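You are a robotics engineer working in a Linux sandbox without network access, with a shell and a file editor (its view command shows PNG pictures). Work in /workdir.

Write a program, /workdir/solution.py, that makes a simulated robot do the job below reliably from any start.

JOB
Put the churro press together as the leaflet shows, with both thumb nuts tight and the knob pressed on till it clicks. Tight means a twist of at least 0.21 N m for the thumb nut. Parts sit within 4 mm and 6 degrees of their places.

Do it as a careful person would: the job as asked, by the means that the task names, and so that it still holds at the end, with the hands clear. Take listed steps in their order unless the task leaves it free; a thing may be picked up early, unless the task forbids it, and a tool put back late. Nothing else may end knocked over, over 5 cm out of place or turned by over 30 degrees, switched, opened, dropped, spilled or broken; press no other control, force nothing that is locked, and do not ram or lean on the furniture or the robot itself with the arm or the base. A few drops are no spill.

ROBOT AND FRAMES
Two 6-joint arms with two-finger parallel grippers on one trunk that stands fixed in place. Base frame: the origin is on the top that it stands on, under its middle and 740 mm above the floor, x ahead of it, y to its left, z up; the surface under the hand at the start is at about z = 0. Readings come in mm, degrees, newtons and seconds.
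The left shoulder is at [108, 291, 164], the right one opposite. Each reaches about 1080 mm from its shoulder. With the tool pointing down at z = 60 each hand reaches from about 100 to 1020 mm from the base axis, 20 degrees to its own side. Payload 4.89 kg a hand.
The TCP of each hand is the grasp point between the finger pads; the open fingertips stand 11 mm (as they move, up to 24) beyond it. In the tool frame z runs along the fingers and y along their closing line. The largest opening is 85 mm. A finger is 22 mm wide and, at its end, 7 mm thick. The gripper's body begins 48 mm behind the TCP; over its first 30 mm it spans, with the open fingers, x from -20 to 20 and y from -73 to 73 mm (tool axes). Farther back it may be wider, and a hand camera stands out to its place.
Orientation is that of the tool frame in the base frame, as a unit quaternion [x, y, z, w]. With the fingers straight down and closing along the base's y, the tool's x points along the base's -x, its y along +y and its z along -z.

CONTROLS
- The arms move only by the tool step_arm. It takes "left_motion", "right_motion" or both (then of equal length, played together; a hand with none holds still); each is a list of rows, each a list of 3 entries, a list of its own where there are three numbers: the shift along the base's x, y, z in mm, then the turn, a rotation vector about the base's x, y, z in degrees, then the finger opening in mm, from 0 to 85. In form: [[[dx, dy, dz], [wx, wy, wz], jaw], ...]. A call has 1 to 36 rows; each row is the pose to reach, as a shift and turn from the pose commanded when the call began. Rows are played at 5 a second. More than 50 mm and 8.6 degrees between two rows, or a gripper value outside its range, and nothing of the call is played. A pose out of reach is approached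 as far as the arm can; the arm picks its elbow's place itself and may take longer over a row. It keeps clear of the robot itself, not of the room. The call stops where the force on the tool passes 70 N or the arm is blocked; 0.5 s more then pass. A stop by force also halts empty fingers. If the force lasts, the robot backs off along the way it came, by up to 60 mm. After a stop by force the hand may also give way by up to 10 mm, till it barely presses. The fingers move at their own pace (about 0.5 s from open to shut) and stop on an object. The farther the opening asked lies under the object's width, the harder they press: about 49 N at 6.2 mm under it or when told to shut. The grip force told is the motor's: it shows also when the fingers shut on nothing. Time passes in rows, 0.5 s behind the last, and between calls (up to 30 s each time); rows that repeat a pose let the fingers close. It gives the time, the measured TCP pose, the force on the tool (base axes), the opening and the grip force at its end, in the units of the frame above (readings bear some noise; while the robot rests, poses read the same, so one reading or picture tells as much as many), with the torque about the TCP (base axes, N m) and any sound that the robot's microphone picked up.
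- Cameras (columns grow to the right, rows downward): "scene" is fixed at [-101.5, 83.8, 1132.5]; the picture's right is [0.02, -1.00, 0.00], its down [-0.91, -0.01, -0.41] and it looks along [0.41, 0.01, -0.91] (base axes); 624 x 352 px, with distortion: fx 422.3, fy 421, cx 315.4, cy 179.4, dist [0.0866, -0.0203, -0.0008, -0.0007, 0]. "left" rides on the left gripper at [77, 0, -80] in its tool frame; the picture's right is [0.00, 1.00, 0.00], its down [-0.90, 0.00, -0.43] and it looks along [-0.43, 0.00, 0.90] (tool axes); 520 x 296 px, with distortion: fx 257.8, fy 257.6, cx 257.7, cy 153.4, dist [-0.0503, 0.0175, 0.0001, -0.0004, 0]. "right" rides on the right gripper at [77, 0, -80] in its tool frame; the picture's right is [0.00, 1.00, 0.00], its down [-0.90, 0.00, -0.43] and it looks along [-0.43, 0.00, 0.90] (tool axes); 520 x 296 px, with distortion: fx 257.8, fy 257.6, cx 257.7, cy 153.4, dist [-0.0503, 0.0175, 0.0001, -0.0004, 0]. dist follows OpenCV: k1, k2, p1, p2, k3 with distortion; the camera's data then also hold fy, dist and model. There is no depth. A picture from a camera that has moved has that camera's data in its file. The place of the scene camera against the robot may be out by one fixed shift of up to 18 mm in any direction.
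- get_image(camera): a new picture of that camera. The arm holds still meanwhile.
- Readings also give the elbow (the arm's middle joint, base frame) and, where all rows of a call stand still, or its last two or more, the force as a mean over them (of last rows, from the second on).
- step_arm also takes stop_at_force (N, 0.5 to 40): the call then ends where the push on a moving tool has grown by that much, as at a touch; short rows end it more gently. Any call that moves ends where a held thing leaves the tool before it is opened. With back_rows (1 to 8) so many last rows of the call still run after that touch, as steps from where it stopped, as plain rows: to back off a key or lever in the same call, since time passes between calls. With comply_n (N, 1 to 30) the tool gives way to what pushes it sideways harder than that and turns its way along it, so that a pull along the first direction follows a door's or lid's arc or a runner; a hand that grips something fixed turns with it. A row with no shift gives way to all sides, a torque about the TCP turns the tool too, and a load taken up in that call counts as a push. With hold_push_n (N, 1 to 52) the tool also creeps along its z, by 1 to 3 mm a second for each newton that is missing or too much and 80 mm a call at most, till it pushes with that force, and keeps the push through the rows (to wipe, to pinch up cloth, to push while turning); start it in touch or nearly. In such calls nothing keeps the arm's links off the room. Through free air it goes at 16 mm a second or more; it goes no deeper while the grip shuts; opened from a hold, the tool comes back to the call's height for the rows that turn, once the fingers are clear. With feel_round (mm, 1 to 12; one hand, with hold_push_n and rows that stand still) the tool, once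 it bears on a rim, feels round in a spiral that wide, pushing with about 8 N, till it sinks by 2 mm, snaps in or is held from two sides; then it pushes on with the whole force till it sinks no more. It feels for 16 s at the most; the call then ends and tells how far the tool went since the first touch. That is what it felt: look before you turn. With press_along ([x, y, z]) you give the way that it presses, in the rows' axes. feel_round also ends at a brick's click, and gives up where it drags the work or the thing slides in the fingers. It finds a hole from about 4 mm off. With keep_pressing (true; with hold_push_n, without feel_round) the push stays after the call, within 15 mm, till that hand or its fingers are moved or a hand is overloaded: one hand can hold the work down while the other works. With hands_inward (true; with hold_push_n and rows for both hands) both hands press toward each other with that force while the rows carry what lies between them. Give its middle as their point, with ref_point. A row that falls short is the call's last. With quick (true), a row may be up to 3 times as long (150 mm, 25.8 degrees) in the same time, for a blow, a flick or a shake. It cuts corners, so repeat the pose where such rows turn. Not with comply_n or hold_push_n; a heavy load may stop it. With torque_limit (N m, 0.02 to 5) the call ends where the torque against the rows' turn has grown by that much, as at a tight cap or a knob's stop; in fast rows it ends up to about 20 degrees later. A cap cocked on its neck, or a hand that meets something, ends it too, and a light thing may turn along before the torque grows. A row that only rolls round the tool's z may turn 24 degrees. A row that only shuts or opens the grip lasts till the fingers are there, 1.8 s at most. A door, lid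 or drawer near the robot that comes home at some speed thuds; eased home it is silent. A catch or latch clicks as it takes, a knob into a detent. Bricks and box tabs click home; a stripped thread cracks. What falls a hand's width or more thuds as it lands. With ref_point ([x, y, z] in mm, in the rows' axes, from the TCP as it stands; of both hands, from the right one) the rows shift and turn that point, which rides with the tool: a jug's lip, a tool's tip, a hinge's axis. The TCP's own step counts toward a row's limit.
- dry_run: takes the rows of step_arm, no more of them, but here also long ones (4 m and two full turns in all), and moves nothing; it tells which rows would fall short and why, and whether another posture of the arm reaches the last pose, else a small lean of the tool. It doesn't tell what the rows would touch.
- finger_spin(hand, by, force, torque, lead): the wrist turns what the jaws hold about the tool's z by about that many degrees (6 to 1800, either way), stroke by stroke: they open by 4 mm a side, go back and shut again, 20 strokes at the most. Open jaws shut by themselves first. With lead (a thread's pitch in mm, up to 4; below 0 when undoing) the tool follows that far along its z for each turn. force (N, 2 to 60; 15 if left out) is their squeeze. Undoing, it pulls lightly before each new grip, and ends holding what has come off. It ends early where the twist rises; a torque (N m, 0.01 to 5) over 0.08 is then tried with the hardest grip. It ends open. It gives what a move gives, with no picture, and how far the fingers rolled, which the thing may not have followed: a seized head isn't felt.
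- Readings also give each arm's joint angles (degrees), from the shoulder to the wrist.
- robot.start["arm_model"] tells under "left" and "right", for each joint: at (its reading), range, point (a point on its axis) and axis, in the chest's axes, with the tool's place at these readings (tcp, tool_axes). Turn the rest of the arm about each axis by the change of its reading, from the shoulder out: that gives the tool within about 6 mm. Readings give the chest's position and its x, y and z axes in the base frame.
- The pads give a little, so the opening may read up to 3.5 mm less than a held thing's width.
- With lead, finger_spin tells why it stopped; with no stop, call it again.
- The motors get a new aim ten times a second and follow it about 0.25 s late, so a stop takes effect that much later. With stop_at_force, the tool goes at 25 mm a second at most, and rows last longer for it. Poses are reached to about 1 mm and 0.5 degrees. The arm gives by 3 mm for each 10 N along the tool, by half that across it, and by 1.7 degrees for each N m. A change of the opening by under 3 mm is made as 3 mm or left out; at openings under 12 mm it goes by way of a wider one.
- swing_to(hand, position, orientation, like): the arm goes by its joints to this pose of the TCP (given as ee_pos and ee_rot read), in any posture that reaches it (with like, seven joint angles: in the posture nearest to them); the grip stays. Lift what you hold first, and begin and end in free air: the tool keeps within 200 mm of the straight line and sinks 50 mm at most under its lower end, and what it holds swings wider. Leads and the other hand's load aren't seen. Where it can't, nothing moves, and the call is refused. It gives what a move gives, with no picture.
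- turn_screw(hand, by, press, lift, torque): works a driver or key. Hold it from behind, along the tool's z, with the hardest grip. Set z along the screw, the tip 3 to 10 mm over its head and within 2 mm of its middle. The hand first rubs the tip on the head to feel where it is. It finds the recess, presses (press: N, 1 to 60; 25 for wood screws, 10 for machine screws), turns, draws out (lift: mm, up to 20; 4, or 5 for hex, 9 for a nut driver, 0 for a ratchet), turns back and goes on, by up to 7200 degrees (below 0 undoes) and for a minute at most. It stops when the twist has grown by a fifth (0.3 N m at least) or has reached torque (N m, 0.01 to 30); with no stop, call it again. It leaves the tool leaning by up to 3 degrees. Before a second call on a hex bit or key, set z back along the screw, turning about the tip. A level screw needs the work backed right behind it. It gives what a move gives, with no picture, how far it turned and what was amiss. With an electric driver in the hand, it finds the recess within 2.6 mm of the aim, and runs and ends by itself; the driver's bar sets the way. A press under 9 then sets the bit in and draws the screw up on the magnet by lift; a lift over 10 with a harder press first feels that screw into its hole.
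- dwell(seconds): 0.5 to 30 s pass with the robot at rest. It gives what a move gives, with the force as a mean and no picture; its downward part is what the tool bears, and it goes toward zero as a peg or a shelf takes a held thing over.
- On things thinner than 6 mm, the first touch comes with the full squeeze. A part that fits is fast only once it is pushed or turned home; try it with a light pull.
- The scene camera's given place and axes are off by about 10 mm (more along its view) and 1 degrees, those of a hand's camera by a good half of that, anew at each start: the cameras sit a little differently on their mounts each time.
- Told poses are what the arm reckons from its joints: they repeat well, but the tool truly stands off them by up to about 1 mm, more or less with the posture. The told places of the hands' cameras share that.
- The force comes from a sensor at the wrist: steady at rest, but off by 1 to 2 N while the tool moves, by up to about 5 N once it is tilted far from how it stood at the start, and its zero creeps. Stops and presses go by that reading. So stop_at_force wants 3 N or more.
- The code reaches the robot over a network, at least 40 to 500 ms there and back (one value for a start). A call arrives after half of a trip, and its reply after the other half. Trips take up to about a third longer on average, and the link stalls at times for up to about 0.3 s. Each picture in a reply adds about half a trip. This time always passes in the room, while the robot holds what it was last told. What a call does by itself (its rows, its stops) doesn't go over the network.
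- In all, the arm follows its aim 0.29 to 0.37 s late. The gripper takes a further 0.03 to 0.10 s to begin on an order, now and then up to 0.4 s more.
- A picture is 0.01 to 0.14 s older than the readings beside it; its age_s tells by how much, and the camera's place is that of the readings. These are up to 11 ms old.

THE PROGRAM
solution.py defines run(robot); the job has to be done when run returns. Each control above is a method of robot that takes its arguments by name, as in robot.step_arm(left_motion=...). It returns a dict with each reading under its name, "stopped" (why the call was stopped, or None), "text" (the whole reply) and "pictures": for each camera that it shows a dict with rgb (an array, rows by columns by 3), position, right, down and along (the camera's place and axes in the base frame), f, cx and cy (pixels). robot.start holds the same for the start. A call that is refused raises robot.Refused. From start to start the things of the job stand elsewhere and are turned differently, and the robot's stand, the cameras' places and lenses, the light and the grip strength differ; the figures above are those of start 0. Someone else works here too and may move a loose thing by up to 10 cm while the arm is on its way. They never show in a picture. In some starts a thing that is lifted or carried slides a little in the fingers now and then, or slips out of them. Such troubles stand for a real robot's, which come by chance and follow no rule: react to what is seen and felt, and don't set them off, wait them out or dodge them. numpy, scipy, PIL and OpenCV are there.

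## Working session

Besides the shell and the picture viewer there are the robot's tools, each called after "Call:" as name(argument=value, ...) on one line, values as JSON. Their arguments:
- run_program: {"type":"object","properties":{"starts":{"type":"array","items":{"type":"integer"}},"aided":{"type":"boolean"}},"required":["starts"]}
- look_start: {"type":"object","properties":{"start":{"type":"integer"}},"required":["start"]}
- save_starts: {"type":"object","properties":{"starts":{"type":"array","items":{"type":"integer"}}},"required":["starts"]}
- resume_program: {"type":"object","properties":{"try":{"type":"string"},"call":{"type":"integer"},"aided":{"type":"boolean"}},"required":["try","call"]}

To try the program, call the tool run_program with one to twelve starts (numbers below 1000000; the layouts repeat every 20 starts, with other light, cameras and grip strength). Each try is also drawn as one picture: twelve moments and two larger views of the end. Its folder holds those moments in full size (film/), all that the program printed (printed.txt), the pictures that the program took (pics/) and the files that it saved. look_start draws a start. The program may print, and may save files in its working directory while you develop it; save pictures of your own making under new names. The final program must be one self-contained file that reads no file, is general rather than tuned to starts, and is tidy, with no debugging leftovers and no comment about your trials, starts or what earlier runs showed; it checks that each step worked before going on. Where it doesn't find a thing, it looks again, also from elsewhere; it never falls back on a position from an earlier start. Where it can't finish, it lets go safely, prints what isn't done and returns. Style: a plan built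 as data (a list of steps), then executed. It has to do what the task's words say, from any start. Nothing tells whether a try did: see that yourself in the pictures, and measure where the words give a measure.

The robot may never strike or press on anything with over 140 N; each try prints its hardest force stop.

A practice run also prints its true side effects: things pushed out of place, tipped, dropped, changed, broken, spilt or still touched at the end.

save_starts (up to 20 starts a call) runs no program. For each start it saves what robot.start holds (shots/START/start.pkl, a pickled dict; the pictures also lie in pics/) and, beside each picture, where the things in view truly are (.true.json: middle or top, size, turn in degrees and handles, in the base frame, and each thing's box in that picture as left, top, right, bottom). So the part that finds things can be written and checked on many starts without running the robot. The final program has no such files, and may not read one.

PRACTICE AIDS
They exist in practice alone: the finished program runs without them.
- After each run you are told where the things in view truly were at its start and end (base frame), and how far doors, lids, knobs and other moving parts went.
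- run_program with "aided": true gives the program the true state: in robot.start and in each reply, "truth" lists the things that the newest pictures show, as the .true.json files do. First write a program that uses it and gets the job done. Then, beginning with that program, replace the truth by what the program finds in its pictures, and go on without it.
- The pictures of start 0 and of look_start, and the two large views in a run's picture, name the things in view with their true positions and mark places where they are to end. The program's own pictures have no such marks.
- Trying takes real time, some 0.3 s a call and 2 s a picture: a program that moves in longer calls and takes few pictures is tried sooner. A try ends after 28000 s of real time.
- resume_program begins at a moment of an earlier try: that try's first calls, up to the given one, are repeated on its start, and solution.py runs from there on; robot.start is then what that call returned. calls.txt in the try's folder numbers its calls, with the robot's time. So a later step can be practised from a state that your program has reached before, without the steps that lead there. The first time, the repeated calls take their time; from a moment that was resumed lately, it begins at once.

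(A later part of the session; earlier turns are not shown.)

```bash
cd /workdir/dev; cat src/60_job.py; cat s5.py; cat mockall.sh; cat ed.py
```

```text
# ---------------------------------------------------------------- the job

TIGHT = 0.34        # N m: well over what is asked, as the wrist's reading is noisy
ASKED = 0.21


@dataclass
class Step:
    """One part to be set onto the press. Heights are those of the part's foot."""
    words: str
    kind: Kind
    along: float            # its place on the line of the posts
    hover: float            # for the last look
    catches: tuple          # where it may catch on its way down; on the last it is meant to bear
    seat: float             # where it ends
    turns: tuple            # the yaws from the line of the posts at which the hand fits in
    fasten: callable = None
    swing: float = 0        # how far the hand turns either way to fasten it
    shows: float = 0.45     # the least merit by which it is known in its place

    def frame(self, stand, z, turn=0.0):
        return stand @ upright(self.along, 0, z, turn)


class Job(Porter):
    """Sets the parts onto the press and fastens them."""

    def seats(self, step, arm, slant, ignoring):
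        """The ways for the arm to set the part onto the press, as (the part's pose, the hand's spots)."""
        ignoring, found = [*ignoring, *(thing for thing in self.things if thing.fixed)], []
        for turn in step.turns:
            goal = step.frame(self.stand.frame, step.catches[-1], turn)
            spot = arm.spot_for(goal @ step.kind.hold(slant))
            spots = [spot + (0, 0, 0, swing, 0, 0) for swing in spread(step.swing, 25)]
            gap = min(self.column_gap(arm, spot, gripper_balls(step.kind.width + 12), ignoring) for spot in spots)
            if gap > 4:
                cost = abs(arm.polar(spot)[3]) / 20 - min(gap, 30) + 10 * self.failures(arm, spot)
                found.append((cost, goal, [raised(spot, step.hover - step.catches[-1]), *spots]))
        return [way[1:] for way in sorted(found, key=lambda way: way[0])]

    def turn_of(self, goal):
        return bearing(goal[:, 0]) - bearing(self.stand.frame[:, 0])

    def choose_errand(self, step, thing):
        """How to bring the part to its place, or how to take it again when it sits loose there; None if no hand can."""
        if thing.frame[2, 3] < 50:
            return self.plan(thing, (0,), partial(self.seats, step)) if lean_of(thing.frame) < 5 else None
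        for arm in self.handiest(thing.frame[:3, 3]):
            for goal, _ in self.seats(step, arm, 0, [thing]):
                return Errand(arm, self.turn_of(goal), 0, step.kind.width + 12, goal)
        return None

    def rearrange(self, step, thing):
        """Stands the part upright where it can be taken, or clears away another that is in the way."""
        others = [other for other in self.parts if other is not thing and other.frame is not None and not other.fixed]
        tall = (other for other in others if other.top() > 60 and lean_of(thing.frame) < 5
                and self.plan(thing, (0,), partial(self.seats, step), [other]))
        near = (other for other in others if self.plan_aside(thing, [other]))
        for each in chain(tall, [thing], near):
            errand = self.plan_aside(each)
            if errand:
                return self.put_aside(each, errand)
        if not self.shove(thing):
            self.failed.clear()
            self.lose(thing, thing.kind.middle(thing.frame))
            self.withdraw()
            raise Setback(f"neither hand can get at the {step.kind.name}")

    def align(self, arm, step):
        """Measures the part and the stand in one picture; returns the stand's pose."""
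        view = self.check_grip(arm)
        blockers = [*self.solids([self.stand]), (step.kind, view.tool @ FLIP @ arm.grip)]
        seen = refine([view], STAND, arm.stand, (1, 1, 0.3, 0, 0, 0.5), blockers).frame
        return upright(*(seen + arm.stand)[:3, 3] / 2, bearing((seen + arm.stand)[:, 0]))

    def insert(self, arm, step, turn):
        """Lowers the held part by feel till it bears where it should; returns the stand's pose as it was met."""
        def hover(stand):
            if lean_of(arm.grip) > 7:
                raise Setback(f"the {step.kind.name} has tipped in the fingers")
            return arm.spot_for(step.frame(stand, step.hover, turn) @ inv(arm.grip))

        heights = [step.hover]
        while heights[-1] > step.seat - 4:
            near = min(abs(heights[-1] - 2 - z) for z in (*step.catches, step.seat)) < 7
            heights.append(heights[-1] - (1 if near else 5))
        self.failed.append((arm, arm.spot_for(step.frame(arm.stand, step.catches[-1], turn) @ step.kind.hold())))
        self.travel(arm, hover(arm.stand))
        for nudge in ((0, 0), (0, 0), (0.8, 0), (-0.8, 0), (0, 0.8), (0, -0.8)):
            stand = self.align(arm, step) @ upright(*nudge)
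            top = hover(stand)
            arm.play(through([arm.spot, top]))
            touched = arm.play([raised(top, z - step.hover) for z in heights[1:]], stop_at_force=5)
            if touched and (inv(stand) @ arm.measured() @ arm.grip)[2, 3] < step.catches[-1] + 3.5:
                self.failed.pop()
                return stand
            if arm.feel_to(top, force=15):
                break
        raise Setback(f"the {step.kind.name} does not go in")

    def screw_down(self, arm, step, stand, turn):
        """Runs the nut down its stud stroke by stroke, then tightens it by the twist that the wrist feels."""
        def spot(swing):
            return arm.spot_for(step.frame(stand, z, turn + swing) @ inv(arm.grip))

        def regrip(jaw):
            arm.set_jaw(NUT.width + 9)
            arm.grip = inv(NUT.hold())
            start = spot(step.swing)
            arm.play([arm.spot + (start - arm.spot) * (0, 0, 0, k / 5, 0, 0) for k in range(1, 6)] + [start])
            zero = arm.read("wrist_torque")[2]
            arm.set_jaw(jaw)
            if abs(arm.width() - NUT.width) > 3:
                raise Setback("the thumb nut is not on its stud")
            return zero

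        def tighten():
            zero, twists = regrip(firm_jaw(NUT)), []
            for swing in np.arange(step.swing - 3, -step.swing, -3):
                arm.play([spot(swing)])
                twists.append(arm.read("wrist_torque")[2] - zero)
                if np.sum(twists[-3:]) > 3 * TIGHT:
                    return True
            return np.mean(twists[-12:]) > 1.15 * ASKED         # weak fingers slip round the nut before that

        z = (inv(stand) @ arm.measured() @ arm.grip)[2, 3] - 1
        arm.play([spot(swing) for swing in np.linspace(0, step.swing, 8)])
        for _ in range(40):
            resists = arm.play([spot(swing) for swing in np.linspace(step.swing, -step.swing, 15)], torque_limit=0.1)
            z = max(step.seat, z - 0.35)
            if resists and z < step.seat + 3 and tighten():
                return
            regrip(NUT.width - 4.5)
        raise Setback("the thumb nut does not get tight")

    def press_on(self, arm, step, stand, turn):
        """Pushes the knob down with the shut fingertips, harder and harder, till it clicks."""
        def clicked():
            return any(sound in heard for each in self.arms for heard in each.sounds for sound in ("snap", "click"))

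        top = arm.spot_for(step.frame(stand, step.catches[-1] + KNOB.height + fingertip(0) + 10, turn))
        arm.set_jaw(KNOB.width + 12)
        arm.play(through([arm.spot, at_height(arm.spot, top[2]), top], 10))
        arm.set_jaw(0)
        zero = arm.read("contact_force")[2]
        if arm.feel_to(raised(top, -20), stride=1.5):
            for _ in range(16):
                if clicked() or arm.read("contact_force")[2] - zero > 55:
                    break
                arm.play([raised(arm.spot, -1.5)])
        arm.play(through([arm.spot, top], 10))
        if not clicked():
            raise Setback("the knob did not click")

    def install(self, step, thing, errand):
        arm, turn, stand = errand.arm, self.turn_of(errand.goal), errand.arm.stand
        bears = step.fasten and step.seat - 3 < thing.frame[2, 3] < step.catches[-1] + 3
        self.grasp(thing, errand)
        if not bears:
            self.lift(arm)
            stand = self.insert(arm, step, turn)
        thing.frame, arm.load = step.frame(self.stand.frame, step.seat), None
        if step.fasten:
            step.fasten(self, arm, step, stand, turn)
            thing.fastened = True
        arm.set_jaw(step.kind.width + 12)
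        self.back_off(arm)
        self.inspect(step, thing, [self.look(arm)], arm.stand, 1.4)

    def inspect(self, step, thing, views, stand, doubt):
        """Tells from the pictures whether the part is on the press, and whether it is home there."""
        colour = (0, 0.6, 0.6) if step.kind is NOZZLE else (0, 0, 0)       # by its outline it is like the empty cup
        matches = [recognise(views, step.kind, step.frame(stand, z), self.solids([thing]), doubt, colour)
                   for z in (*np.arange(step.seat, step.catches[-1], 2.5), *step.catches)]
        match = max(matches, key=lambda match: match.merit)
        if match.merit < step.shows or match.count < 15:
            self.lose(thing, thing.kind.middle(step.frame(stand, step.seat)))
            raise Setback(f"the {step.kind.name} is not to be seen in its place")
        thing.frame = match.frame
        thing.fixed = match.frame[2, 3] < step.seat + 3.5 and (thing.fastened or not step.fasten)

    def take_stock(self, step, thing):
        """Finds what has gone missing; the step's own part may have ended on the press."""
        seat = step.frame(self.stand.frame, step.seat)
        place = thing.last_seen if thing.frame is None else thing.frame[:3, 3]
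        if place is not None and place[2] > step.seat - 5 and norm((place - seat[:3, 3])[:2]) < 60:
            thing.frame = step.frame(self.stand.frame, step.catches[0])
            point = moved(seat, (0, 0, step.kind.height))
            views = self.close_views(point, 205 + step.kind.height / 2, self.solids([thing]))
            with suppress(Setback):
                self.inspect(step, thing, views, self.stand.frame, 2.9)
        for each in self.missing():
            if each is thing or each.last_seen is not None:
                self.search(each)
        if thing.frame is None:
            raise GiveUp(f"the {step.kind.name} is nowhere to be seen")

    def advance(self, step, thing):
        """Does the next thing that the step calls for."""
        self.free_hands()
        self.take_stock(step, thing)
        if thing.fixed:
            return
        errand = self.choose_errand(step, thing)
        if errand is None:
            self.rearrange(step, thing)
        elif errand.arm.stand is None:
            self.calibrate_closely(errand.arm)
        else:
            self.install(step, thing, errand)

    def carry_out(self, step):
        thing = next(part for part in self.parts if part.kind is step.kind and not part.fixed)
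        for _ in range(24):
            try:
                self.advance(step, thing)
            except (Setback, self.robot.Refused) as trouble:
                print(f"Setback: {trouble}")
            if thing.fixed:
                return
        raise GiveUp("too many attempts failed")

    def withdraw(self):
        """Lets go of whatever is held, and takes the hands up and back."""
        for _ in range(3):
            with suppress(Setback, self.robot.Refused):
                self.free_hands()
        for arm in self.arms:
            with suppress(Setback, self.robot.Refused):
                if arm.load:
                    self.put_straight_down(arm)
                heading, _, _, yaw, _, _ = arm.polar(arm.spot)
                self.travel(arm, arm.cartesian(self.drawn_back(arm, heading, 260, yaw)))


BETWEEN_POSTS, ALONG_POSTS, ANY_WAY = (35, 145, 215, 325), (0, 180), tuple(range(0, 360, 45))
PLAN = [
    Step("nozzle into the cup, cone down", NOZZLE, 0, 80, (69.7,), 56, BETWEEN_POSTS),
    Step("barrel onto the nozzle", BARREL, 0, 94, (86, 79), 79, BETWEEN_POSTS),
    Step("plunger into the barrel", PLUNGER, 0, 187, (179, 79), 79, ANY_WAY, shows=0.25),
    Step("yoke over the rod and the studs", YOKE, 0, 252, (244, 200, 179), 179, ALONG_POSTS),
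    Step("first thumb nut tight", NUT, POSTS[0], 210, (199,), 191, ALONG_POSTS, Job.screw_down, 50),
    Step("second thumb nut tight", NUT, POSTS[1], 210, (199,), 191, ALONG_POSTS, Job.screw_down, 50),
    Step("knob pressed onto the rod", KNOB, 0, 254, (244, 232), 230, ANY_WAY, Job.press_on),
]


def run(robot):
    job, to_do = Job(robot), list(PLAN)
    try:
        job.survey()
        while to_do:
            job.carry_out(to_do[0])
            print("Done:", to_do.pop(0).words)
    except (GiveUp, Setback, robot.Refused) as trouble:
        print(f"Stopping: {trouble}. Not done: " + "; ".join(step.words for step in to_do))
    job.withdraw()
from mock import *
shots=pickle.load(open('/workdir/runs/027_start5/shots.pkl','rb'))
m=Mock(5); m.find_stand(None); m.find_standing([])
for st,th in zip(PLAN[:4],m.parts): th.frame=st.frame(m.stand.frame,st.seat); th.fixed=True
r=shots[-1]['reading']
for a in m.arms:
    a.reading=r; a.spot=a.spot_for(a.measured()); a.jaw=a.width(); print(a.hand,a.spot,a.polar(a.spot),m.clearance(a,a.spot,a.balls()))
m.arms[0].spot[2]=235; m.arms[0].stand=m.stand.frame
nut=min(m.parts[4:6],key=lambda t:t.frame[1,3]); nut.frame=upright(279,-99.5)
for a in m.arms: print(a.hand,[(bearing(g[:,0]).round(),s[1]) for g,s in m.seats(PLAN[4],a,0,[nut])])
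R,P=m.route,m.parking
def route(arm,*a,**k):
    o=R(arm,*a,**k)
    if sys._getframe(1).f_code.co_name=='plan': print(' route',arm.hand,a[1].round(),o is not None)
    return o
def parking(arm,*a,**k): o=P(arm,*a,**k); print(' park',o if o is None else len(o)); return o
m.route,m.parking=route,parking
print(m.plan(nut,(0,),partial(m.seats,PLAN[4])))
cd /workdir/dev; export OMP_NUM_THREADS=1; (timeout ${3:-550} python mock.py $1 $2 0 2 4 6 8 10 12 14 16 18 > /tmp/a.txt 2>&1 &  timeout ${3:-550} python mock.py $1 $2 1 3 5 7 9 11 13 15 17 19 > /tmp/b.txt 2>&1; wait); cat /tmp/a.txt /tmp/b.txt | grep -v "slipped out" | uniq -c | cut -c6-${4:-230}
def sub(f,a,b,n=1):
    f=f if '/' in f or '.' in f else __import__('glob').glob(f'/workdir/dev/src/{f}*')[0]
    s=open(f).read(); assert s.count(a)>=1,(f,a); open(f,'w').write(s.replace(a,b,n))
```

```bash
cd /workdir/dev; cat src/10_shapes.py
```

```text
"""Assembles the table churro press: nozzle, barrel, plunger, yoke, two thumb nuts and the knob.

The hand cameras find everything by fitting the known outlines of the parts to the edges in their
pictures. Lengths are in mm, angles in degrees, and poses are 4 x 4 matrices in the base frame.
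"""
from collections import Counter
from contextlib import suppress
from dataclasses import dataclass, field
from functools import cache, partial
from itertools import chain, islice, product

import cv2
import numpy as np
from scipy.optimize import least_squares
from scipy.spatial.distance import cdist
from scipy.spatial.transform import Rotation

inv = np.linalg.inv
norm = np.linalg.norm


class Setback(Exception):
    """A step went wrong in a way that another attempt may mend."""


class GiveUp(Exception):
    """The job cannot safely go on."""


# ---------------------------------------------------------------- geometry

def pose(at=(0, 0, 0), turn=(0, 0, 0)):
    """The pose with this origin and this rotation vector."""
    result = np.eye(4)
    result[:3, :3] = cv2.Rodrigues(np.radians(np.array(turn, float)))[0]
    result[:3, 3] = at
    return result


def upright(x, y, z=0.0, yaw=0.0):
    return pose((x, y, z), (0, 0, yaw))


def moved(frame, points):
    return np.asarray(points, float) @ frame[:3, :3].T + frame[:3, 3]


def unit(vectors):
    return vectors / np.maximum(norm(vectors, axis=-1, keepdims=True), 1e-9)


def bearing(vector):
    return np.degrees(np.arctan2(vector[1], vector[0]))


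def wrapped(angle, period=360):
    return (angle + period / 2) % period - period / 2


def lean_of(frame):
    """The angle between a pose's z axis and the vertical."""
    return np.degrees(np.arccos(np.clip(frame[2, 2], -1, 1)))


def grid(*axes):
    return np.stack(np.meshgrid(*axes, indexing="ij"), -1).reshape(-1, len(axes))


def spread(reach, step):
    return np.arange(-(reach // step), reach // step + 1) * step


# ---------------------------------------------------------------- shapes

@dataclass(eq=False)
class Shape:
    """The edges by which a thing shows in a picture, and the solids that hide what lies behind it."""
    lines: list = field(default_factory=list)   # straight edges: (from, to)
    rims: list = field(default_factory=list)    # level circles: (x, y, radius, z)
    walls: list = field(default_factory=list)   # cylinders seen by their sides: (x, y, radius, z0, z1)
    dome: np.ndarray = None                     # profile of a convex round body: rows of (radius, z)
    boxes: list = field(default_factory=list)   # (low corner, high corner)
    tubes: list = field(default_factory=list)   # (x, y, outer radius, inner radius, z0, z1)
    balls: np.ndarray = None                    # rows of (x, y, z, radius)

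    def outline(self, eye, step):
        """Points and tangents, about a step apart, of the edges that can be seen from the eye."""
        lines, points, tangents = list(self.lines), [], []
        for x, y, radius, z0, z1 in self.walls:
            towards = np.arctan2(eye[1] - y, eye[0] - x)
            aside = np.arccos(min(1.0, radius / np.hypot(eye[0] - x, eye[1] - y)))
            for angle in (towards - aside, towards + aside):
                foot = (x + radius * np.cos(angle), y + radius * np.sin(angle))
                lines.append(((*foot, z0), (*foot, z1)))
        for start, end in lines:
            run = np.subtract(end, start)
            count = int(max(3, norm(run) / step / 1.5))
            points.append(start + np.outer((np.arange(count) + 1) / (count + 1), run))
            tangents.append(np.tile(unit(run), (count, 1)))
        for x, y, radius, z in self.rims:
            cos, sin = self.circle(radius, step)
            points.append(np.c_[x + radius * cos, y + radius * sin, z + 0 * cos])
            tangents.append(np.c_[-sin, cos, 0 * cos])
        if self.dome is not None:
            radius = self.dome[:, 0].max()
            sight = eye - (0, 0, self.dome[:, 1].mean())
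            across = unit(np.cross(sight, (1e-3, 0, 1)))
            cos, sin = self.circle(radius, step)
            normals = (np.outer(cos, across) + np.outer(sin, np.cross(unit(sight), across))
                       + sight * radius / (sight @ sight))
            farthest = self.dome[(np.c_[norm(normals[:, :2], axis=1), normals[:, 2]] @ self.dome.T).argmax(1)]
            points.append(np.c_[unit(normals[:, :2]) * farthest[:, :1], farthest[:, 1]])
            tangents.append(unit(np.cross(normals, sight)))
        points, tangents = np.vstack(points), np.vstack(tangents)
        shown = ~self.hides(points, eye)
        return points[shown], tangents[shown]

    @staticmethod
    def circle(radius, step):
        angles = np.linspace(0, 2 * np.pi, int(max(10, 2 * np.pi * radius / step)), endpoint=False)
        return np.cos(angles), np.sin(angles)

    def hides(self, points, eye, margin=-0.3):
        """Which points lie behind the solids, these being grown by the margin."""
        rays = eye - points
        rays = np.where(abs(rays) < 1e-6, 1e-6, rays)
        hidden = np.zeros(len(points), bool)

        def slab(low, high, axes):
            a = (np.subtract(low, margin) - points[:, axes]) / rays[:, axes]
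            b = (np.add(high, margin) - points[:, axes]) / rays[:, axes]
            return np.minimum(a, b).max(1).clip(0), np.maximum(a, b).min(1).clip(None, 1)

        def disc(x, y, radius):
            offset = points[:, :2] - (x, y)
            a, b = (rays[:, :2] ** 2).sum(1), (offset * rays[:, :2]).sum(1)
            half = np.sqrt((b * b - a * ((offset ** 2).sum(1) - radius ** 2)).clip(0))
            return (-b - half) / a, (-b + half) / a

        for low, high in self.boxes:
            enter, leave = slab(low, high, [0, 1, 2])
            hidden |= enter < leave
        for x, y, outer, inner, z0, z1 in self.tubes:
            (enter, leave), (near, far) = slab([z0], [z1], [2]), disc(x, y, outer + margin)
            enter, leave = np.maximum(enter, near), np.minimum(leave, far)
            near, far = disc(x, y, max(0, inner - margin) if inner else 0)
            hidden |= (enter < leave) & ((enter < near) | (leave > far))
        if self.balls is not None:
            centres = self.balls[:, :3] - eye
            along = (-unit(rays) @ centres.T).clip(0, norm(rays, axis=1)[:, None])
            square = along * (along + 2 * unit(rays) @ centres.T) + (centres ** 2).sum(1)
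            hidden |= (square < (self.balls[:, 3] + margin) ** 2).any(1)
        return hidden

    def gaps(self, points):
        """The distance of each point from the solids, below zero within them."""
        points, beyond = np.asarray(points)[:, None], []
        if self.boxes:
            low, high = np.transpose(self.boxes, (1, 0, 2))
            beyond.append(np.maximum(low - points, points - high))
        if self.tubes:
            x, y, outer, _, z0, z1 = np.transpose(self.tubes)
            beyond.append(np.dstack([np.hypot(points[..., 0] - x, points[..., 1] - y) - outer,
                                     np.maximum(z0 - points[..., 2], points[..., 2] - z1)]))
        return np.hstack([norm(np.maximum(b, 0), axis=2) + np.minimum(b.max(2), 0) for b in beyond]).min(1)


def rectangle(half_x, half_y, z):
    corners = [(half_x, half_y, z), (-half_x, half_y, z), (-half_x, -half_y, z), (half_x, -half_y, z)]
    return list(zip(corners, corners[1:] + corners[:1]))


def knob_profile():
    angles = np.linspace(0, np.pi / 2, 24)
    under = np.c_[16.9 + 2 * np.cos(angles), 17.4 - 2 * np.sin(angles)]
    over = np.c_[18.9 * np.cos(angles) ** 0.8, 25 + 9 * np.sin(angles) ** 0.8]
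    return np.vstack([under, over])


@dataclass(eq=False)
class Kind(Shape):
    """A sort of loose thing; its frame has the origin at its foot and z up as it stands on the table."""
    name: str = ""
    radius: float = 0       # of the footprint
    height: float = 0
    face: tuple = None      # (radius, z) of a circle on which its colour shows
    tint: tuple = None      # bounds of log ratios to the table's colour: green, red to green, blue to green
    width: float = 0        # between the jaws
    grip: float = 0         # the fingertips' height over the foot
    waist: float = 0        # where a slanted hand takes it
    falls: tuple = ()       # the ways in which it may lie after a fall: (tilt, height of its middle)
    round: bool = True

    def hold(self, slant=0.0):
        """The pose of a hand that holds the thing, slanted about the jaws' closing line, in the thing's frame."""
        sin, cos = abs(np.sin(np.radians(slant))), abs(np.cos(np.radians(slant)))
        steep = abs(slant) < 40
        depth = 11 if steep or sin < 0.1 else min(11, (min(self.radius, 15) - 1.5 - 11 * cos) / sin)
        least = 1.5 + depth * cos + 11 * sin        # keeps the corners of the pads off the table
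        pivot = max(self.grip + depth if steep else self.waist, least) if abs(slant) < 90 else self.height - least
        return pose((0, 0, pivot), (0, -slant, 0)) @ pose((0, 0, fingertip(self.width) - depth))

    def middle(self, frame):
        return moved(frame, (0, 0, self.height / 2))

    def extent(self, frame):
        """How far it reaches from its middle along the table."""
        return max(self.radius, self.height / 2 * np.sin(np.radians(lean_of(frame))))

    @cache
    def hull(self):
        return np.vstack([self.outline(np.array(eye), 12)[0] for eye in ((500, 0, 900), (-500, 0, -900))])

    def rests(self):
        """The poses in which it may rest with its middle over the origin, the most upright one first."""
        return [pose((0, 0, z), (0, tilt, 0) if self.round else (tilt, 0, 0)) @ pose((0, 0, -self.height / 2))
                for tilt, z in ((0, self.height / 2), *self.falls)]

    def alike_all_round(self, frame):
        return self.round and abs(frame[2, 2]) > 0.999

    def yaws(self, rest):
        """The yaws at which to look for it."""
        return [0] if self.alike_all_round(rest) else np.arange(0, 360 if self.round else 180, 260 / self.extent(rest))


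POSTS = (-52, 52)           # along the stand's x
PLATE = (80, 58, 3)         # a top corner of its base plate
BRASS = ((-0.4, -0.25, -1), (0.7, 0.25, -0.05))

STAND = Shape(
    lines=rectangle(*PLATE) + rectangle(65.9, 34.8, 68) + rectangle(65.9, 34.8, 58.5),
    rims=[(0, 0, 32, 85.5), (0, 0, 26.1, 85.5), (0, 0, 26.1, 68), (0, 0, 16.6, 68)]
    + [(x, 0, 7.5, 177.8) for x in POSTS],
    walls=[(x, 0, 7.5, 72, 177) for x in POSTS] + [(x, 0, 3.9, 180, 197) for x in POSTS],
    boxes=[((-80, -58, 0), PLATE), ((-66, -35, 58.5), (66, 35, 68))],
    tubes=[(0, 0, 32, 27.5, 67, 85.5)] + [(x, 0, 7.5, 0, 0, 177.8) for x in POSTS]
    + [(x, 0, 4, 0, 177, 200) for x in POSTS])
LEAFLET = Shape(
    lines=[((-210, 97, 1), (210, 97, 1))] + [((x, 97, 1), (x, 0, 264)) for x in (-210, 210)],
    boxes=[((-210, -97 + k * 9.6, 0), (210, 97 - k * 9.6, 26.5 * (k + 1))) for k in range(10)])
NOZZLE = Kind(
    name="nozzle", radius=25, height=23, face=(17, 21), tint=BRASS,
    width=50, grip=17, waist=21, falls=((45, 15), (90, 24.8), (180, 11.5)),
    rims=[(0, 0, 25, 23), (0, 0, 25, 15.2), (0, 0, 8.7, 0)], walls=[(0, 0, 10, 0, 12)],
    tubes=[(0, 0, 25, 0, 15.2, 23), (0, 0, 8.7, 0, 0, 16)])
BARREL = Kind(
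    name="barrel", radius=25, height=100, face=(12, 90), tint=((-2, -0.25, -0.15), (0.2, 0.25, 0.35)),
    width=50, grip=66, waist=70, falls=((90, 25.4),),
    rims=[(0, 0, 25.3, 97.5), (0, 0, 22.2, 97.5), (0, 0, 25.3, 0)], walls=[(0, 0, 25.3, 0, 97)],
    tubes=[(0, 0, 25.3, 22.2, 0, 97.5)])
PLUNGER = Kind(
    name="plunger", radius=21, height=165, face=(14, 13), tint=((0, -0.3, 0.05), (1.2, 0.05, 0.4)),
    width=10, grip=115, waist=70, falls=((96, 14),),
    rims=[(0, 0, 21.3, 17), (0, 0, 21.3, 0.5), (0, 0, 4.8, 162.5)], walls=[(0, 0, 4.8, 17, 162)],
    tubes=[(0, 0, 21.3, 0, 0.5, 17), (0, 0, 4.8, 0, 16, 162.5)])
YOKE = Kind(
    name="yoke", radius=68, height=12, face=(11, 9), tint=((-2, 0.25, -0.3), (0.5, 2, 0.3)),
    width=32, grip=2.5, falls=((90, 16),), round=False,
    lines=rectangle(67.7, 15.9, 12) + rectangle(67.7, 15.9, 0),
    rims=[(0, 0, 5.8, 12)] + [(x, 0, 4.6, 12) for x in POSTS], boxes=[((-67.7, -15.9, 0), (67.7, 15.9, 12))])
NUT = Kind(
    name="thumb nut", radius=15, height=15, face=(10, 12), tint=BRASS,
    width=29.6, grip=4, falls=((90, 14.9), (180, 7.3)),
    rims=[(0, 0, 14.85, 14.3), (0, 0, 14.85, 3.5), (0, 0, 4.2, 14.3), (0, 0, 10, 0), (0, 0, 4.2, 0)],
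    tubes=[(0, 0, 14.85, 0, 3.5, 14.3), (0, 0, 10, 0, 0, 4)])
KNOB = Kind(
    name="knob", radius=19, height=34, face=(12, 25), tint=((-3, -0.25, -0.05), (-0.3, 0.15, 0.4)),
    width=38, grip=14, waist=22, falls=((65, 16), (80, 18), (99, 19), (180, 17)),
    rims=[(0, 0, 10.8, 0), (0, 0, 5.5, 0)], walls=[(0, 0, 10.8, 0, 15)], dome=knob_profile(),
    tubes=[(0, 0, 10.8, 0, 0, 32), (0, 0, 18.6, 0, 17.4, 25)])
RING = Kind(
    name="wooden ring", radius=36, height=20, face=(26, 20), tint=((-1, 0.1, -0.3), (0.1, 0.5, 0.1)),
    rims=[(0, 0, 36, 20), (0, 0, 17, 20), (0, 0, 36, 0)], tubes=[(0, 0, 36, 17, 0, 20)])


def fingertip(jaw):
    """How far the fingertips stand beyond the TCP at this opening."""
    return np.sqrt(57.15 ** 2 - (jaw / 2 - 5.2) ** 2) - 32.4


def fingers(jaw):
    """The gripper's fingers in the tool frame."""
    edges = (((11, 1, -1.6), (11, 6.7, -1.6)), ((11, 1.7, -36), (11, 6.7, -36)), ((9, 0.15, 1), (-9, 0.15, 1)),
             ((11, 6.7, -5), (11, 6.7, -33)), ((11, 1.65, -5), (11, 1.65, -33)), ((-11, 0.15, -5), (-11, 0.15, -33)))
    blocks = (((-11, 0.2, -36), (11, 6.7, -1.6)), ((-8, 0.2, -80), (8, 14, -11)), ((-18, -12, -80), (18, 34, -41)))
    shape = Shape()
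    for side in (-1, 1):
        shape.lines += list((np.array(edges) + (0, jaw / 2, fingertip(jaw))) * (1, side, 1))
        shape.boxes += list(np.sort((np.array(blocks) + (0, jaw / 2, fingertip(jaw))) * (1, side, 1), axis=1))
    return shape
```

```bash
cd /workdir/dev; cat src/20_vision.py src/25_overlay.py
```

```text
# ---------------------------------------------------------------- pictures and edge fitting

def camera_mount(depth):
    return pose((77, 0, depth), (0, -25.47, 0)) @ pose(turn=(0, 0, 90))


MOUNTS = {"left": camera_mount(-79.6), "right": camera_mount(-78.2)}


def edge_field(image, blur, where=True):
    """Per pixel, the direction across the edge as a complex number of twice its angle, up to 1 in size."""
    dx, dy = (cv2.Sobel(image, cv2.CV_32F, *order, scale=1 / 8) for order in ((1, 0), (0, 1)))
    add = np.ones((1, 3), np.float32)
    xx, xy, yy = (cv2.GaussianBlur(cv2.transform(each, add), (0, 0), blur) for each in (dx * dx, dx * dy, dy * dy))
    brightness = cv2.blur(cv2.transform(image, add / 3), (9, 9))
    floor = 3 * np.median((xx + yy)[where].ravel()[::7]) + (0.04 * brightness) ** 2
    return (xx - yy + 2j * xy) / (xx + yy + floor + 1e-9)


class View:
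    """A picture of a hand camera, with what is known of the moment when it was taken."""

    def __init__(self, picture, hand, jaw, mount_errors, robot_shape):
        self.hand, self.mount_errors = hand, mount_errors
        self.image = cv2.GaussianBlur(picture["rgb"].astype(np.float32) / 255, (0, 0), 0.6)
        self.size = np.array(self.image.shape[1::-1])
        self.focal = np.array([picture["f"], picture.get("fy", picture["f"])])
        self.centre = np.array([picture["cx"], picture["cy"]])
        self.radial = picture.get("dist", (0, 0))[:2]
        self.told = pose(picture["position"])
        self.told[:3, :3] = np.array([picture["right"], picture["down"], picture["along"]]).T
        self.tool = self.told @ inv(MOUNTS[hand])
        self.jaw = jaw
        self.hand_shape = fingers(jaw)
        self.in_the_way = [(self.hand_shape, self.tool), (robot_shape, np.eye(4))]
        self.fields = {}

    def camera(self, error=None):
        """The camera's true pose, given the error of its mount as a shift and a turn."""
        error = self.mount_errors[self.hand] if error is None else error
        return self.told @ pose(error[:3], error[3:6])

    def distortion(self, flat):
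        square = np.minimum((flat ** 2).sum(-1, keepdims=True), 3)
        return 1 + square * (self.radial[0] + square * self.radial[1])

    def pixels(self, points):
        """Projects points given in the camera's frame."""
        flat = points[..., :2] / np.maximum(points[..., 2:], 1)
        return flat * self.distortion(flat) * self.focal + self.centre

    def on_level(self, pixels, z):
        """Where the rays through these pixels meet the level plane at this height."""
        flat = seen = (pixels - self.centre) / self.focal
        for _ in range(4):
            flat = seen / self.distortion(flat)
        camera = self.camera()
        rays = np.c_[flat, np.ones(len(flat))] @ camera[:3, :3].T
        return camera[:2, 3] + rays[:, :2] * (z - camera[2, 3]) / np.minimum(rays[:, 2:], -1e-3)

    def within(self, pixels):
        return ((pixels > 3) & (pixels < self.size - 4)).all(-1)

    def unhidden(self, points, blockers, margin=1.0):
        """Which points of the base frame are in the picture, and behind none of the (shape, pose) pairs."""
        camera = self.camera()
        shown = self.within(self.pixels(moved(inv(camera), points)))
        for shape, frame in blockers:
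            back = inv(frame)
            shown &= ~shape.hides(moved(back, points), moved(back, camera[:3, 3]), margin)
        return shown

    def clear_sight(self, blockers):
        """A picture that is 1 where the table's level is in plain view and 0 elsewhere."""
        pixels = grid(np.arange(2, self.size[1], 4), np.arange(2, self.size[0], 4))[:, ::-1]
        points = np.c_[self.on_level(pixels, 10), np.full(len(pixels), 10)]
        shown = self.unhidden(points, [*blockers, *self.in_the_way]).reshape(-1, (self.size[0] + 1) // 4)
        return cv2.resize(cv2.erode(shown.astype(np.float32), None), self.size)

    def outline(self, shape, frame, blockers=(), spacing=3.0):
        """The visible edge points and tangents of a shape at a pose, in the shape's frame."""
        eye = moved(inv(frame), self.camera()[:3, 3])
        points, tangents = shape.outline(eye, spacing * norm(eye - (0, 0, 30)) / self.focal[0])
        if shape is not self.hand_shape:
            blockers = [*blockers, *self.in_the_way]
        shown = self.unhidden(moved(frame, points), blockers)
        return points[shown], tangents[shown]

    def trace(self, points, tangents):
        """The pixels and pixel normals of edge points given in the camera's frame."""
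        pixels = self.pixels(points)
        return pixels, unit(self.pixels(points + 0.3 * tangents) - pixels)[..., ::-1] * (1, -1)

    @staticmethod
    def sample(image, pixels):
        return cv2.remap(image, pixels.astype(np.float32), None, cv2.INTER_LINEAR)

    def support(self, points, tangents, blur=0.7):
        """How clearly, up to 1, an edge runs through each point; these are in the camera's frame."""
        pixels, normals = self.trace(points, tangents)
        columns, rows = np.moveaxis(np.rint(pixels).clip(0, self.size - 1).astype(int), -1, 0)
        if blur not in self.fields:
            self.fields[blur] = edge_field(self.image, blur)
        return (self.fields[blur][rows, columns] * (normals @ (1, -1j)) ** 2).real * self.within(pixels)

    def nearest_edges(self, pixels, normals, reach):
        """The offset along each normal of the likeliest edge within reach, and its weight up to 1."""
        steps = spread(reach + 1.5, 0.25)
        across = pixels[:, None] + normals[:, None] * steps[:, None]
        along = (normals[:, ::-1] * (1, -1))[:, None]
        profile = sum(self.sample(self.image, across + k * along) for k in (-1, 0, 1)) / 3
        slope = norm(profile[:, 4:] - profile[:, :-4], axis=2)
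        before, here, after, steps = slope[:, :-4], slope[:, 2:-2], slope[:, 4:], steps[4:-4]
        peaks = (here >= slope[:, 1:-3]) & (here > slope[:, 3:-1])
        merit = peaks * here * np.exp(-0.5 * (steps / reach) ** 2)
        best = np.arange(len(pixels)), merit.argmax(1)
        shift = 0.25 * (before - after)[best] / np.minimum((before - 2 * here + after)[best], -1e-6)
        level = 0.12 * profile.mean((1, 2)) + 0.02
        return steps[best[1]] + shift.clip(-0.25, 0.25), (merit[best] > 0) * (here[best] / level).clip(0, 1) ** 1.5


@dataclass
class Target:
    """A shape to be matched in a view; its pose, and perhaps the mount's error, follow from the unknowns."""
    view: View
    shape: Shape
    place: callable
    blockers: list = field(default_factory=list)
    mount_error: callable = lambda unknowns: None

    def to_camera(self, unknowns):
        return inv(self.view.camera(self.mount_error(unknowns))) @ self.place(unknowns)

    def outline(self, unknowns, spacing=3.0):
        return self.view.outline(self.shape, self.place(unknowns), self.blockers, spacing)


def best_guess(targets, guesses, blur, spacing=5.0):
    """The guess whose outlines lie best on edges; the outlines are those of the middle guess."""
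    score = np.zeros(len(guesses))
    for target in targets:
        points, tangents = target.outline(guesses[len(guesses) // 2], spacing)
        for first in range(0, len(guesses) if len(points) else 0, 2000):
            frames = np.array([target.to_camera(guess) for guess in guesses[first:first + 2000]])
            turns = frames[:, :3, :3].transpose(0, 2, 1)
            score[first:first + 2000] += target.view.support(
                points @ turns + frames[:, None, :3, 3], tangents @ turns, blur).sum(1)
    return guesses[score.argmax()]


def fit_edges(targets, start, doubt, reaches=(3, 2, 1.5), expected=None):
    """Refines the unknowns till the outlines lie on the edges; doubt is how far each may be from the expected."""
    unknowns = np.array(start, float)
    expected = unknowns if expected is None else expected
    for reach in reaches:
        matches = []
        for target in targets:
            points, tangents = target.outline(unknowns)
            if len(points):
                frame = target.to_camera(unknowns)
                pixels, normals = target.view.trace(moved(frame, points), tangents @ frame[:3, :3].T)
                offsets, weights = target.view.nearest_edges(pixels, normals, reach)
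                matches.append((target, points, pixels + normals * offsets[:, None], normals, weights))

        def misfit(values):
            residuals = [2 * (values - expected) / doubt]
            for target, points, edges, normals, weights in matches:
                gap = ((target.view.pixels(moved(target.to_camera(values), points)) - edges) * normals).sum(1)
                residuals.append(weights * np.sign(gap) * np.sqrt(np.log1p((gap / (0.2 * reach)) ** 2)))
            return np.concatenate(residuals)

        unknowns = least_squares(misfit, unknowns, max_nfev=10, xtol=1e-5).x
    return unknowns


def clarity(targets, unknowns):
    """The mean edge support of the outlines, up to 1, and the number of points behind it."""
    found = []
    for target in targets:
        points, tangents = target.outline(unknowns)
        frame = target.to_camera(unknowns)
        found.extend(target.view.support(moved(frame, points), tangents @ frame[:3, :3].T))
    return (np.mean(found) if found else 0.0), len(found)


@dataclass
class Match:
    frame: np.ndarray
    merit: float    # up to 1: how well the pictures bear the pose out
    count: int      # of the edge points in view


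def refine(views, shape, frame, doubt, blockers=(), about=None, roughly=False):
    """Fits a shape's pose, which may be off by the doubts along and round the axes of the frame `about`."""
    about = pose(frame[:3, 3]) if about is None else about
    free, inner = np.eye(6)[np.nonzero(doubt)], inv(about) @ frame

    def place(unknowns):
        return about @ pose(*np.split(unknowns @ free, 2)) @ inner

    targets = [Target(view, shape, place, blockers) for view in views]
    unknowns = best_guess(targets, grid(*(spread(reach, 2.5 if roughly else 1.5) for reach in free @ doubt)), 1.2)
    if not roughly:
        unknowns = fit_edges(targets, unknowns, free @ doubt, (2.5, 2, 1.5), np.zeros(len(free)))
    return Match(place(unknowns), *clarity(targets, unknowns))


def calibrate_roughly(views):
    """Finds the shift of a hand camera on its mount from where the fingers show."""
    errors, hand = views[0].mount_errors, views[0].hand
    targets = [Target(view, view.hand_shape, lambda u, view=view: view.tool, [], lambda u: np.r_[u, 0, 0, 0])
               for view in views]
    shift = best_guess(targets, grid(spread(18, 1.5), spread(18, 1.5), spread(30, 3)), 2.0, spacing=3)
    errors[hand] = np.r_[shift, 0, 0, 0]
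    errors[hand] = np.r_[fit_edges(targets, shift, 10.0, (4, 3, 2)), 0, 0, 0]


def calibrate(views, stand, blockers=()):
    """Fits a hand camera's mount error and the stand's pose to views of the stand and of the fingers."""
    error = views[0].mount_errors[views[0].hand]
    on_fingers = [Target(view, view.hand_shape, lambda u, view=view: view.tool, [], lambda u: u[:6]) for view in views]
    on_stand = [Target(view, STAND, lambda u: upright(*u[6:]), blockers, lambda u: u[:6]) for view in views]
    tcp = inv(MOUNTS[views[0].hand])[:3, 3]
    turns = grid(spread(1.6, 0.4), spread(1.6, 0.4), [0])
    swings = np.c_[np.cross(tcp, np.radians(turns)), turns, np.zeros((len(turns), 4))]
    shifts = grid(*[[0]] * 6, spread(10, 2.5), spread(10, 2.5), [0], [0])
    guesses = np.r_[error, stand[:2, 3], 0, bearing(stand[:, 0])] + (swings[:, None] + shifts).reshape(-1, 10)
    unknowns = best_guess(on_stand, guesses, 1.2, spacing=9)
    unknowns = best_guess(on_stand, unknowns + grid(*[[0]] * 6, spread(2, 1), spread(2, 1), [0], spread(4, 1)), 1.0)
    doubt = np.array([15, 15, 20, 1.5, 1.5, 1.5, 50, 50, 0.5, 20])
    for reaches in ((3, 2.5, 2), (1.5, 1.5)):
        expected = unknowns * (0, 0, 0, 0, 0, 0, 1, 1, 0, 1)
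        unknowns = fit_edges(on_fingers + on_stand, unknowns, doubt, reaches, expected)
    (merit, count), (finger_merit, _) = clarity(on_stand, unknowns), clarity(on_fingers, unknowns)
    return unknowns[:6], Match(upright(*unknowns[6:]), min(merit, finger_merit), count)


class Overlay:
    """Views laid over each other on level planes, on which only the edges at that height agree."""
    CELL, COARSE = 2.0, 8

    def __init__(self, views, blockers, blur):
        self.views, self.blur, self.layers = views, blur, {}
        self.sights = [view.clear_sight(blockers) for view in views]
        axes = [np.arange(*span, self.CELL * self.COARSE) for span in ((-270, 780), (-800, 800))]
        self.nodes = grid(*axes).reshape(len(axes[0]), len(axes[1]), 2)
        self.corner = self.nodes[0, 0] - self.CELL * (self.COARSE - 1) / 2

    def finer(self, values):
        return cv2.resize(values.astype(np.float32), None, fx=self.COARSE, fy=self.COARSE)

    def layer(self, z):
        if z not in self.layers:
            edges, weights = np.zeros_like(self.finer(self.nodes[..., 0]), np.complex64), 0.15
            for view, sight in zip(self.views, self.sights):
                local = moved(inv(view.camera()), np.insert(self.nodes, 2, z, axis=2))
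                pixels = self.finer(view.pixels(local).clip(-500, 1000))
                nearness = (view.camera()[2, 3] - z) / norm(local, axis=2)
                weight = view.sample(sight, pixels) * self.finer(nearness ** 2)
                if (weight > 0.1).sum() > 500:
                    edges += weight * edge_field(view.sample(view.image, pixels), self.blur, weight > 0.1)
                    weights = weights + weight
            self.layers[z] = edges / weights
        return self.layers[z]

    def peaks(self, shape, yaws, count, rest=np.eye(4), apart=20):
        """The likeliest poses of a shape that rests on the table."""
        points, tangents = shape.outline(moved(inv(rest), (1, 1, 5000)), self.CELL / 2)
        points, tangents = moved(rest, points), tangents @ rest[:3, :3].T
        flat = abs(tangents[:, 2]) < 0.5
        points, tangents = points[flat], tangents[flat]
        half, scores = int(norm(points[:, :2], axis=1).max() / self.CELL) + 2, []
        levels = np.round(points[:, 2] / 4) * 4
        for yaw in yaws:
            turn, score = upright(0, 0, 0, yaw), 0
            cells = np.rint(moved(turn, points)[:, :2] / self.CELL).astype(int) + half
            across = (moved(turn, tangents)[:, :2] @ (1, 1j)) ** 2 / len(points)
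            for z in np.unique(levels):
                kernel = np.zeros((2 * half + 1, 2 * half + 1), np.complex64)
                np.add.at(kernel, tuple(cells[levels == z].T), across[levels == z])
                score = score + (cv2.filter2D(self.layer(z).real.copy(), -1, kernel.real.copy(), borderType=0)
                                 - cv2.filter2D(self.layer(z).imag.copy(), -1, kernel.imag.copy(), borderType=0))
            scores.append(score)
        best, turned = np.max(scores, axis=0), np.argmax(scores, axis=0)
        cells = np.argwhere((best == cv2.dilate(best, np.ones((apart + 1, apart + 1)))) & (best > 0.15))
        cells = cells[np.argsort(-best[tuple(cells.T)])[:count]]
        return [upright(*(self.corner + self.CELL * cell), 0, yaws[turned[tuple(cell)]]) @ rest for cell in cells]


def off_colour(views, kind, frame, blockers):
    """How far the colour of a thing at this pose, set against the table round it, lies outside its kind's."""
    circle = np.c_[(*Shape.circle(10, 2.5), np.zeros(25))]
    face = moved(frame, circle * kind.face[0] + (0, 0, kind.face[1]))
    table = circle * (kind.radius + 14 if frame[2, 3] < 50 else 120) + face.mean(0) * (1, 1, 0)
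    ratios = []
    for view in views:
        shown = [points[view.unhidden(points, [*blockers, *view.in_the_way])] for points in (face, table)]
        if min(map(len, shown)) > 6:
            inside, outside = (view.sample(view.image, view.pixels(moved(inv(view.camera()), [points])))[0]
                               for points in shown)
            red, green, blue = np.log((np.median(inside, 0) + 0.02) / (np.median(outside, 0) + 0.02))
            ratios.append((green, red - green, blue - green))
    tint = np.median(ratios, axis=0) if ratios else kind.tint[0]
    return abs(tint - np.clip(tint, *kind.tint))


def recognise(views, kind, frame, blockers, doubt, colour=(0, 0, 0)):
    """Matches a thing that rests at about this pose; colour tells how much the terms of its tint count."""
    turn = 0 if kind.alike_all_round(frame) else 5
    match = refine(views, kind, frame, (doubt, doubt, 0, 0, 0, turn), blockers, pose(kind.middle(frame)))
    match.merit -= off_colour(views, kind, match.frame, blockers) @ colour
    return match


def identify(views, kind, place, blockers, colour):
    """Tells how a thing lies whose middle is about at this place."""
    views = [view for view in views if view.unhidden(np.array([place]), view.in_the_way)[0]][-4:] or views[:1]
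    matches = []
    for rest in kind.rests():
        rough = [refine(views, kind, upright(*place[:2], 0, yaw) @ rest, (10, 10, 0, 0, 0, 0), blockers, roughly=True)
                 for yaw in kind.yaws(rest)]
        rough.sort(key=lambda match: -match.merit)
        matches += [recognise(views, kind, match.frame, blockers, 3, colour) for match in rough[:3]]
    chance = 0.47 * max(match.merit for match in matches)       # an edge that shows less counts against a pose
    return max(matches, key=lambda match: (match.merit - chance) * match.count)


def propped(views, kind, match, blockers):
    """The match itself, or a clearly better one in which the thing rests partly on something else."""
    about = upright(*kind.middle(match.frame), bearing(match.frame[:, 2]))
    turns = (15, 15, 0) if kind.alike_all_round(match.frame) else (0, 15, 3) if kind.round else (10, 10, 1.4)
    other = refine(views, kind, pose((0, 0, 6)) @ match.frame, (1.4, 1.4, 7, *turns), blockers, pose((0, 0, 6)) @ about)
    return other if other.merit > match.merit + 0.07 else match


def standing(views, overlay, kind, blockers):
    """Matches for a thing that stands upright somewhere on the table."""
    frames = overlay.peaks(kind, kind.yaws(np.eye(4)), 6)
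    return [recognise(views, kind, frame, blockers, 2.9, (0.6, 0.6, 0.6)) for frame in frames]


def lying(views, overlay, kind, blockers):
    """Matches for a thing that rests in any way somewhere on the table."""
    places = []
    for rest in kind.rests():
        for frame in overlay.peaks(kind, kind.yaws(rest), 4, rest):
            if all(norm((kind.middle(frame) - place)[:2]) > 8 for place in places):
                places.append(kind.middle(frame))
    return [identify(views, kind, place, blockers, (0.3, 0.6, 0.6)) for place in places]


def find_leaflet(views, overlay, stand):
    """Finds the leaflet by the foot of its front page, then by the side edges that rise from that."""
    sides, blockers, best, found = Shape(lines=LEAFLET.lines[1:]), [(STAND, stand)], 15, None
    for foot in overlay.peaks(LEAFLET, bearing(stand[:, 0]) + spread(21, 1.5), 20, pose((0, -97, 0)), apart=60):
        for frame in (foot, foot @ upright(0, 194, 0, 180)):
            on_sides, on_all = ([Target(view, shape, lambda u: frame @ upright(u[0], u[1], 0, u[2]), blockers)
                                 for view in views] for shape in (sides, LEAFLET))
            unknowns = best_guess(on_sides, grid(spread(180, 3), [0], spread(1, 1)), 1.5, spacing=9)
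            unknowns = fit_edges(on_all, unknowns, np.array([10, 10, 3]), (3, 2))
            score = np.prod(clarity(on_sides, unknowns)) * clarity(on_all, unknowns)[0] ** 2
            if score > best:
                best, found = score, on_all[0].place(unknowns)
    return found
```

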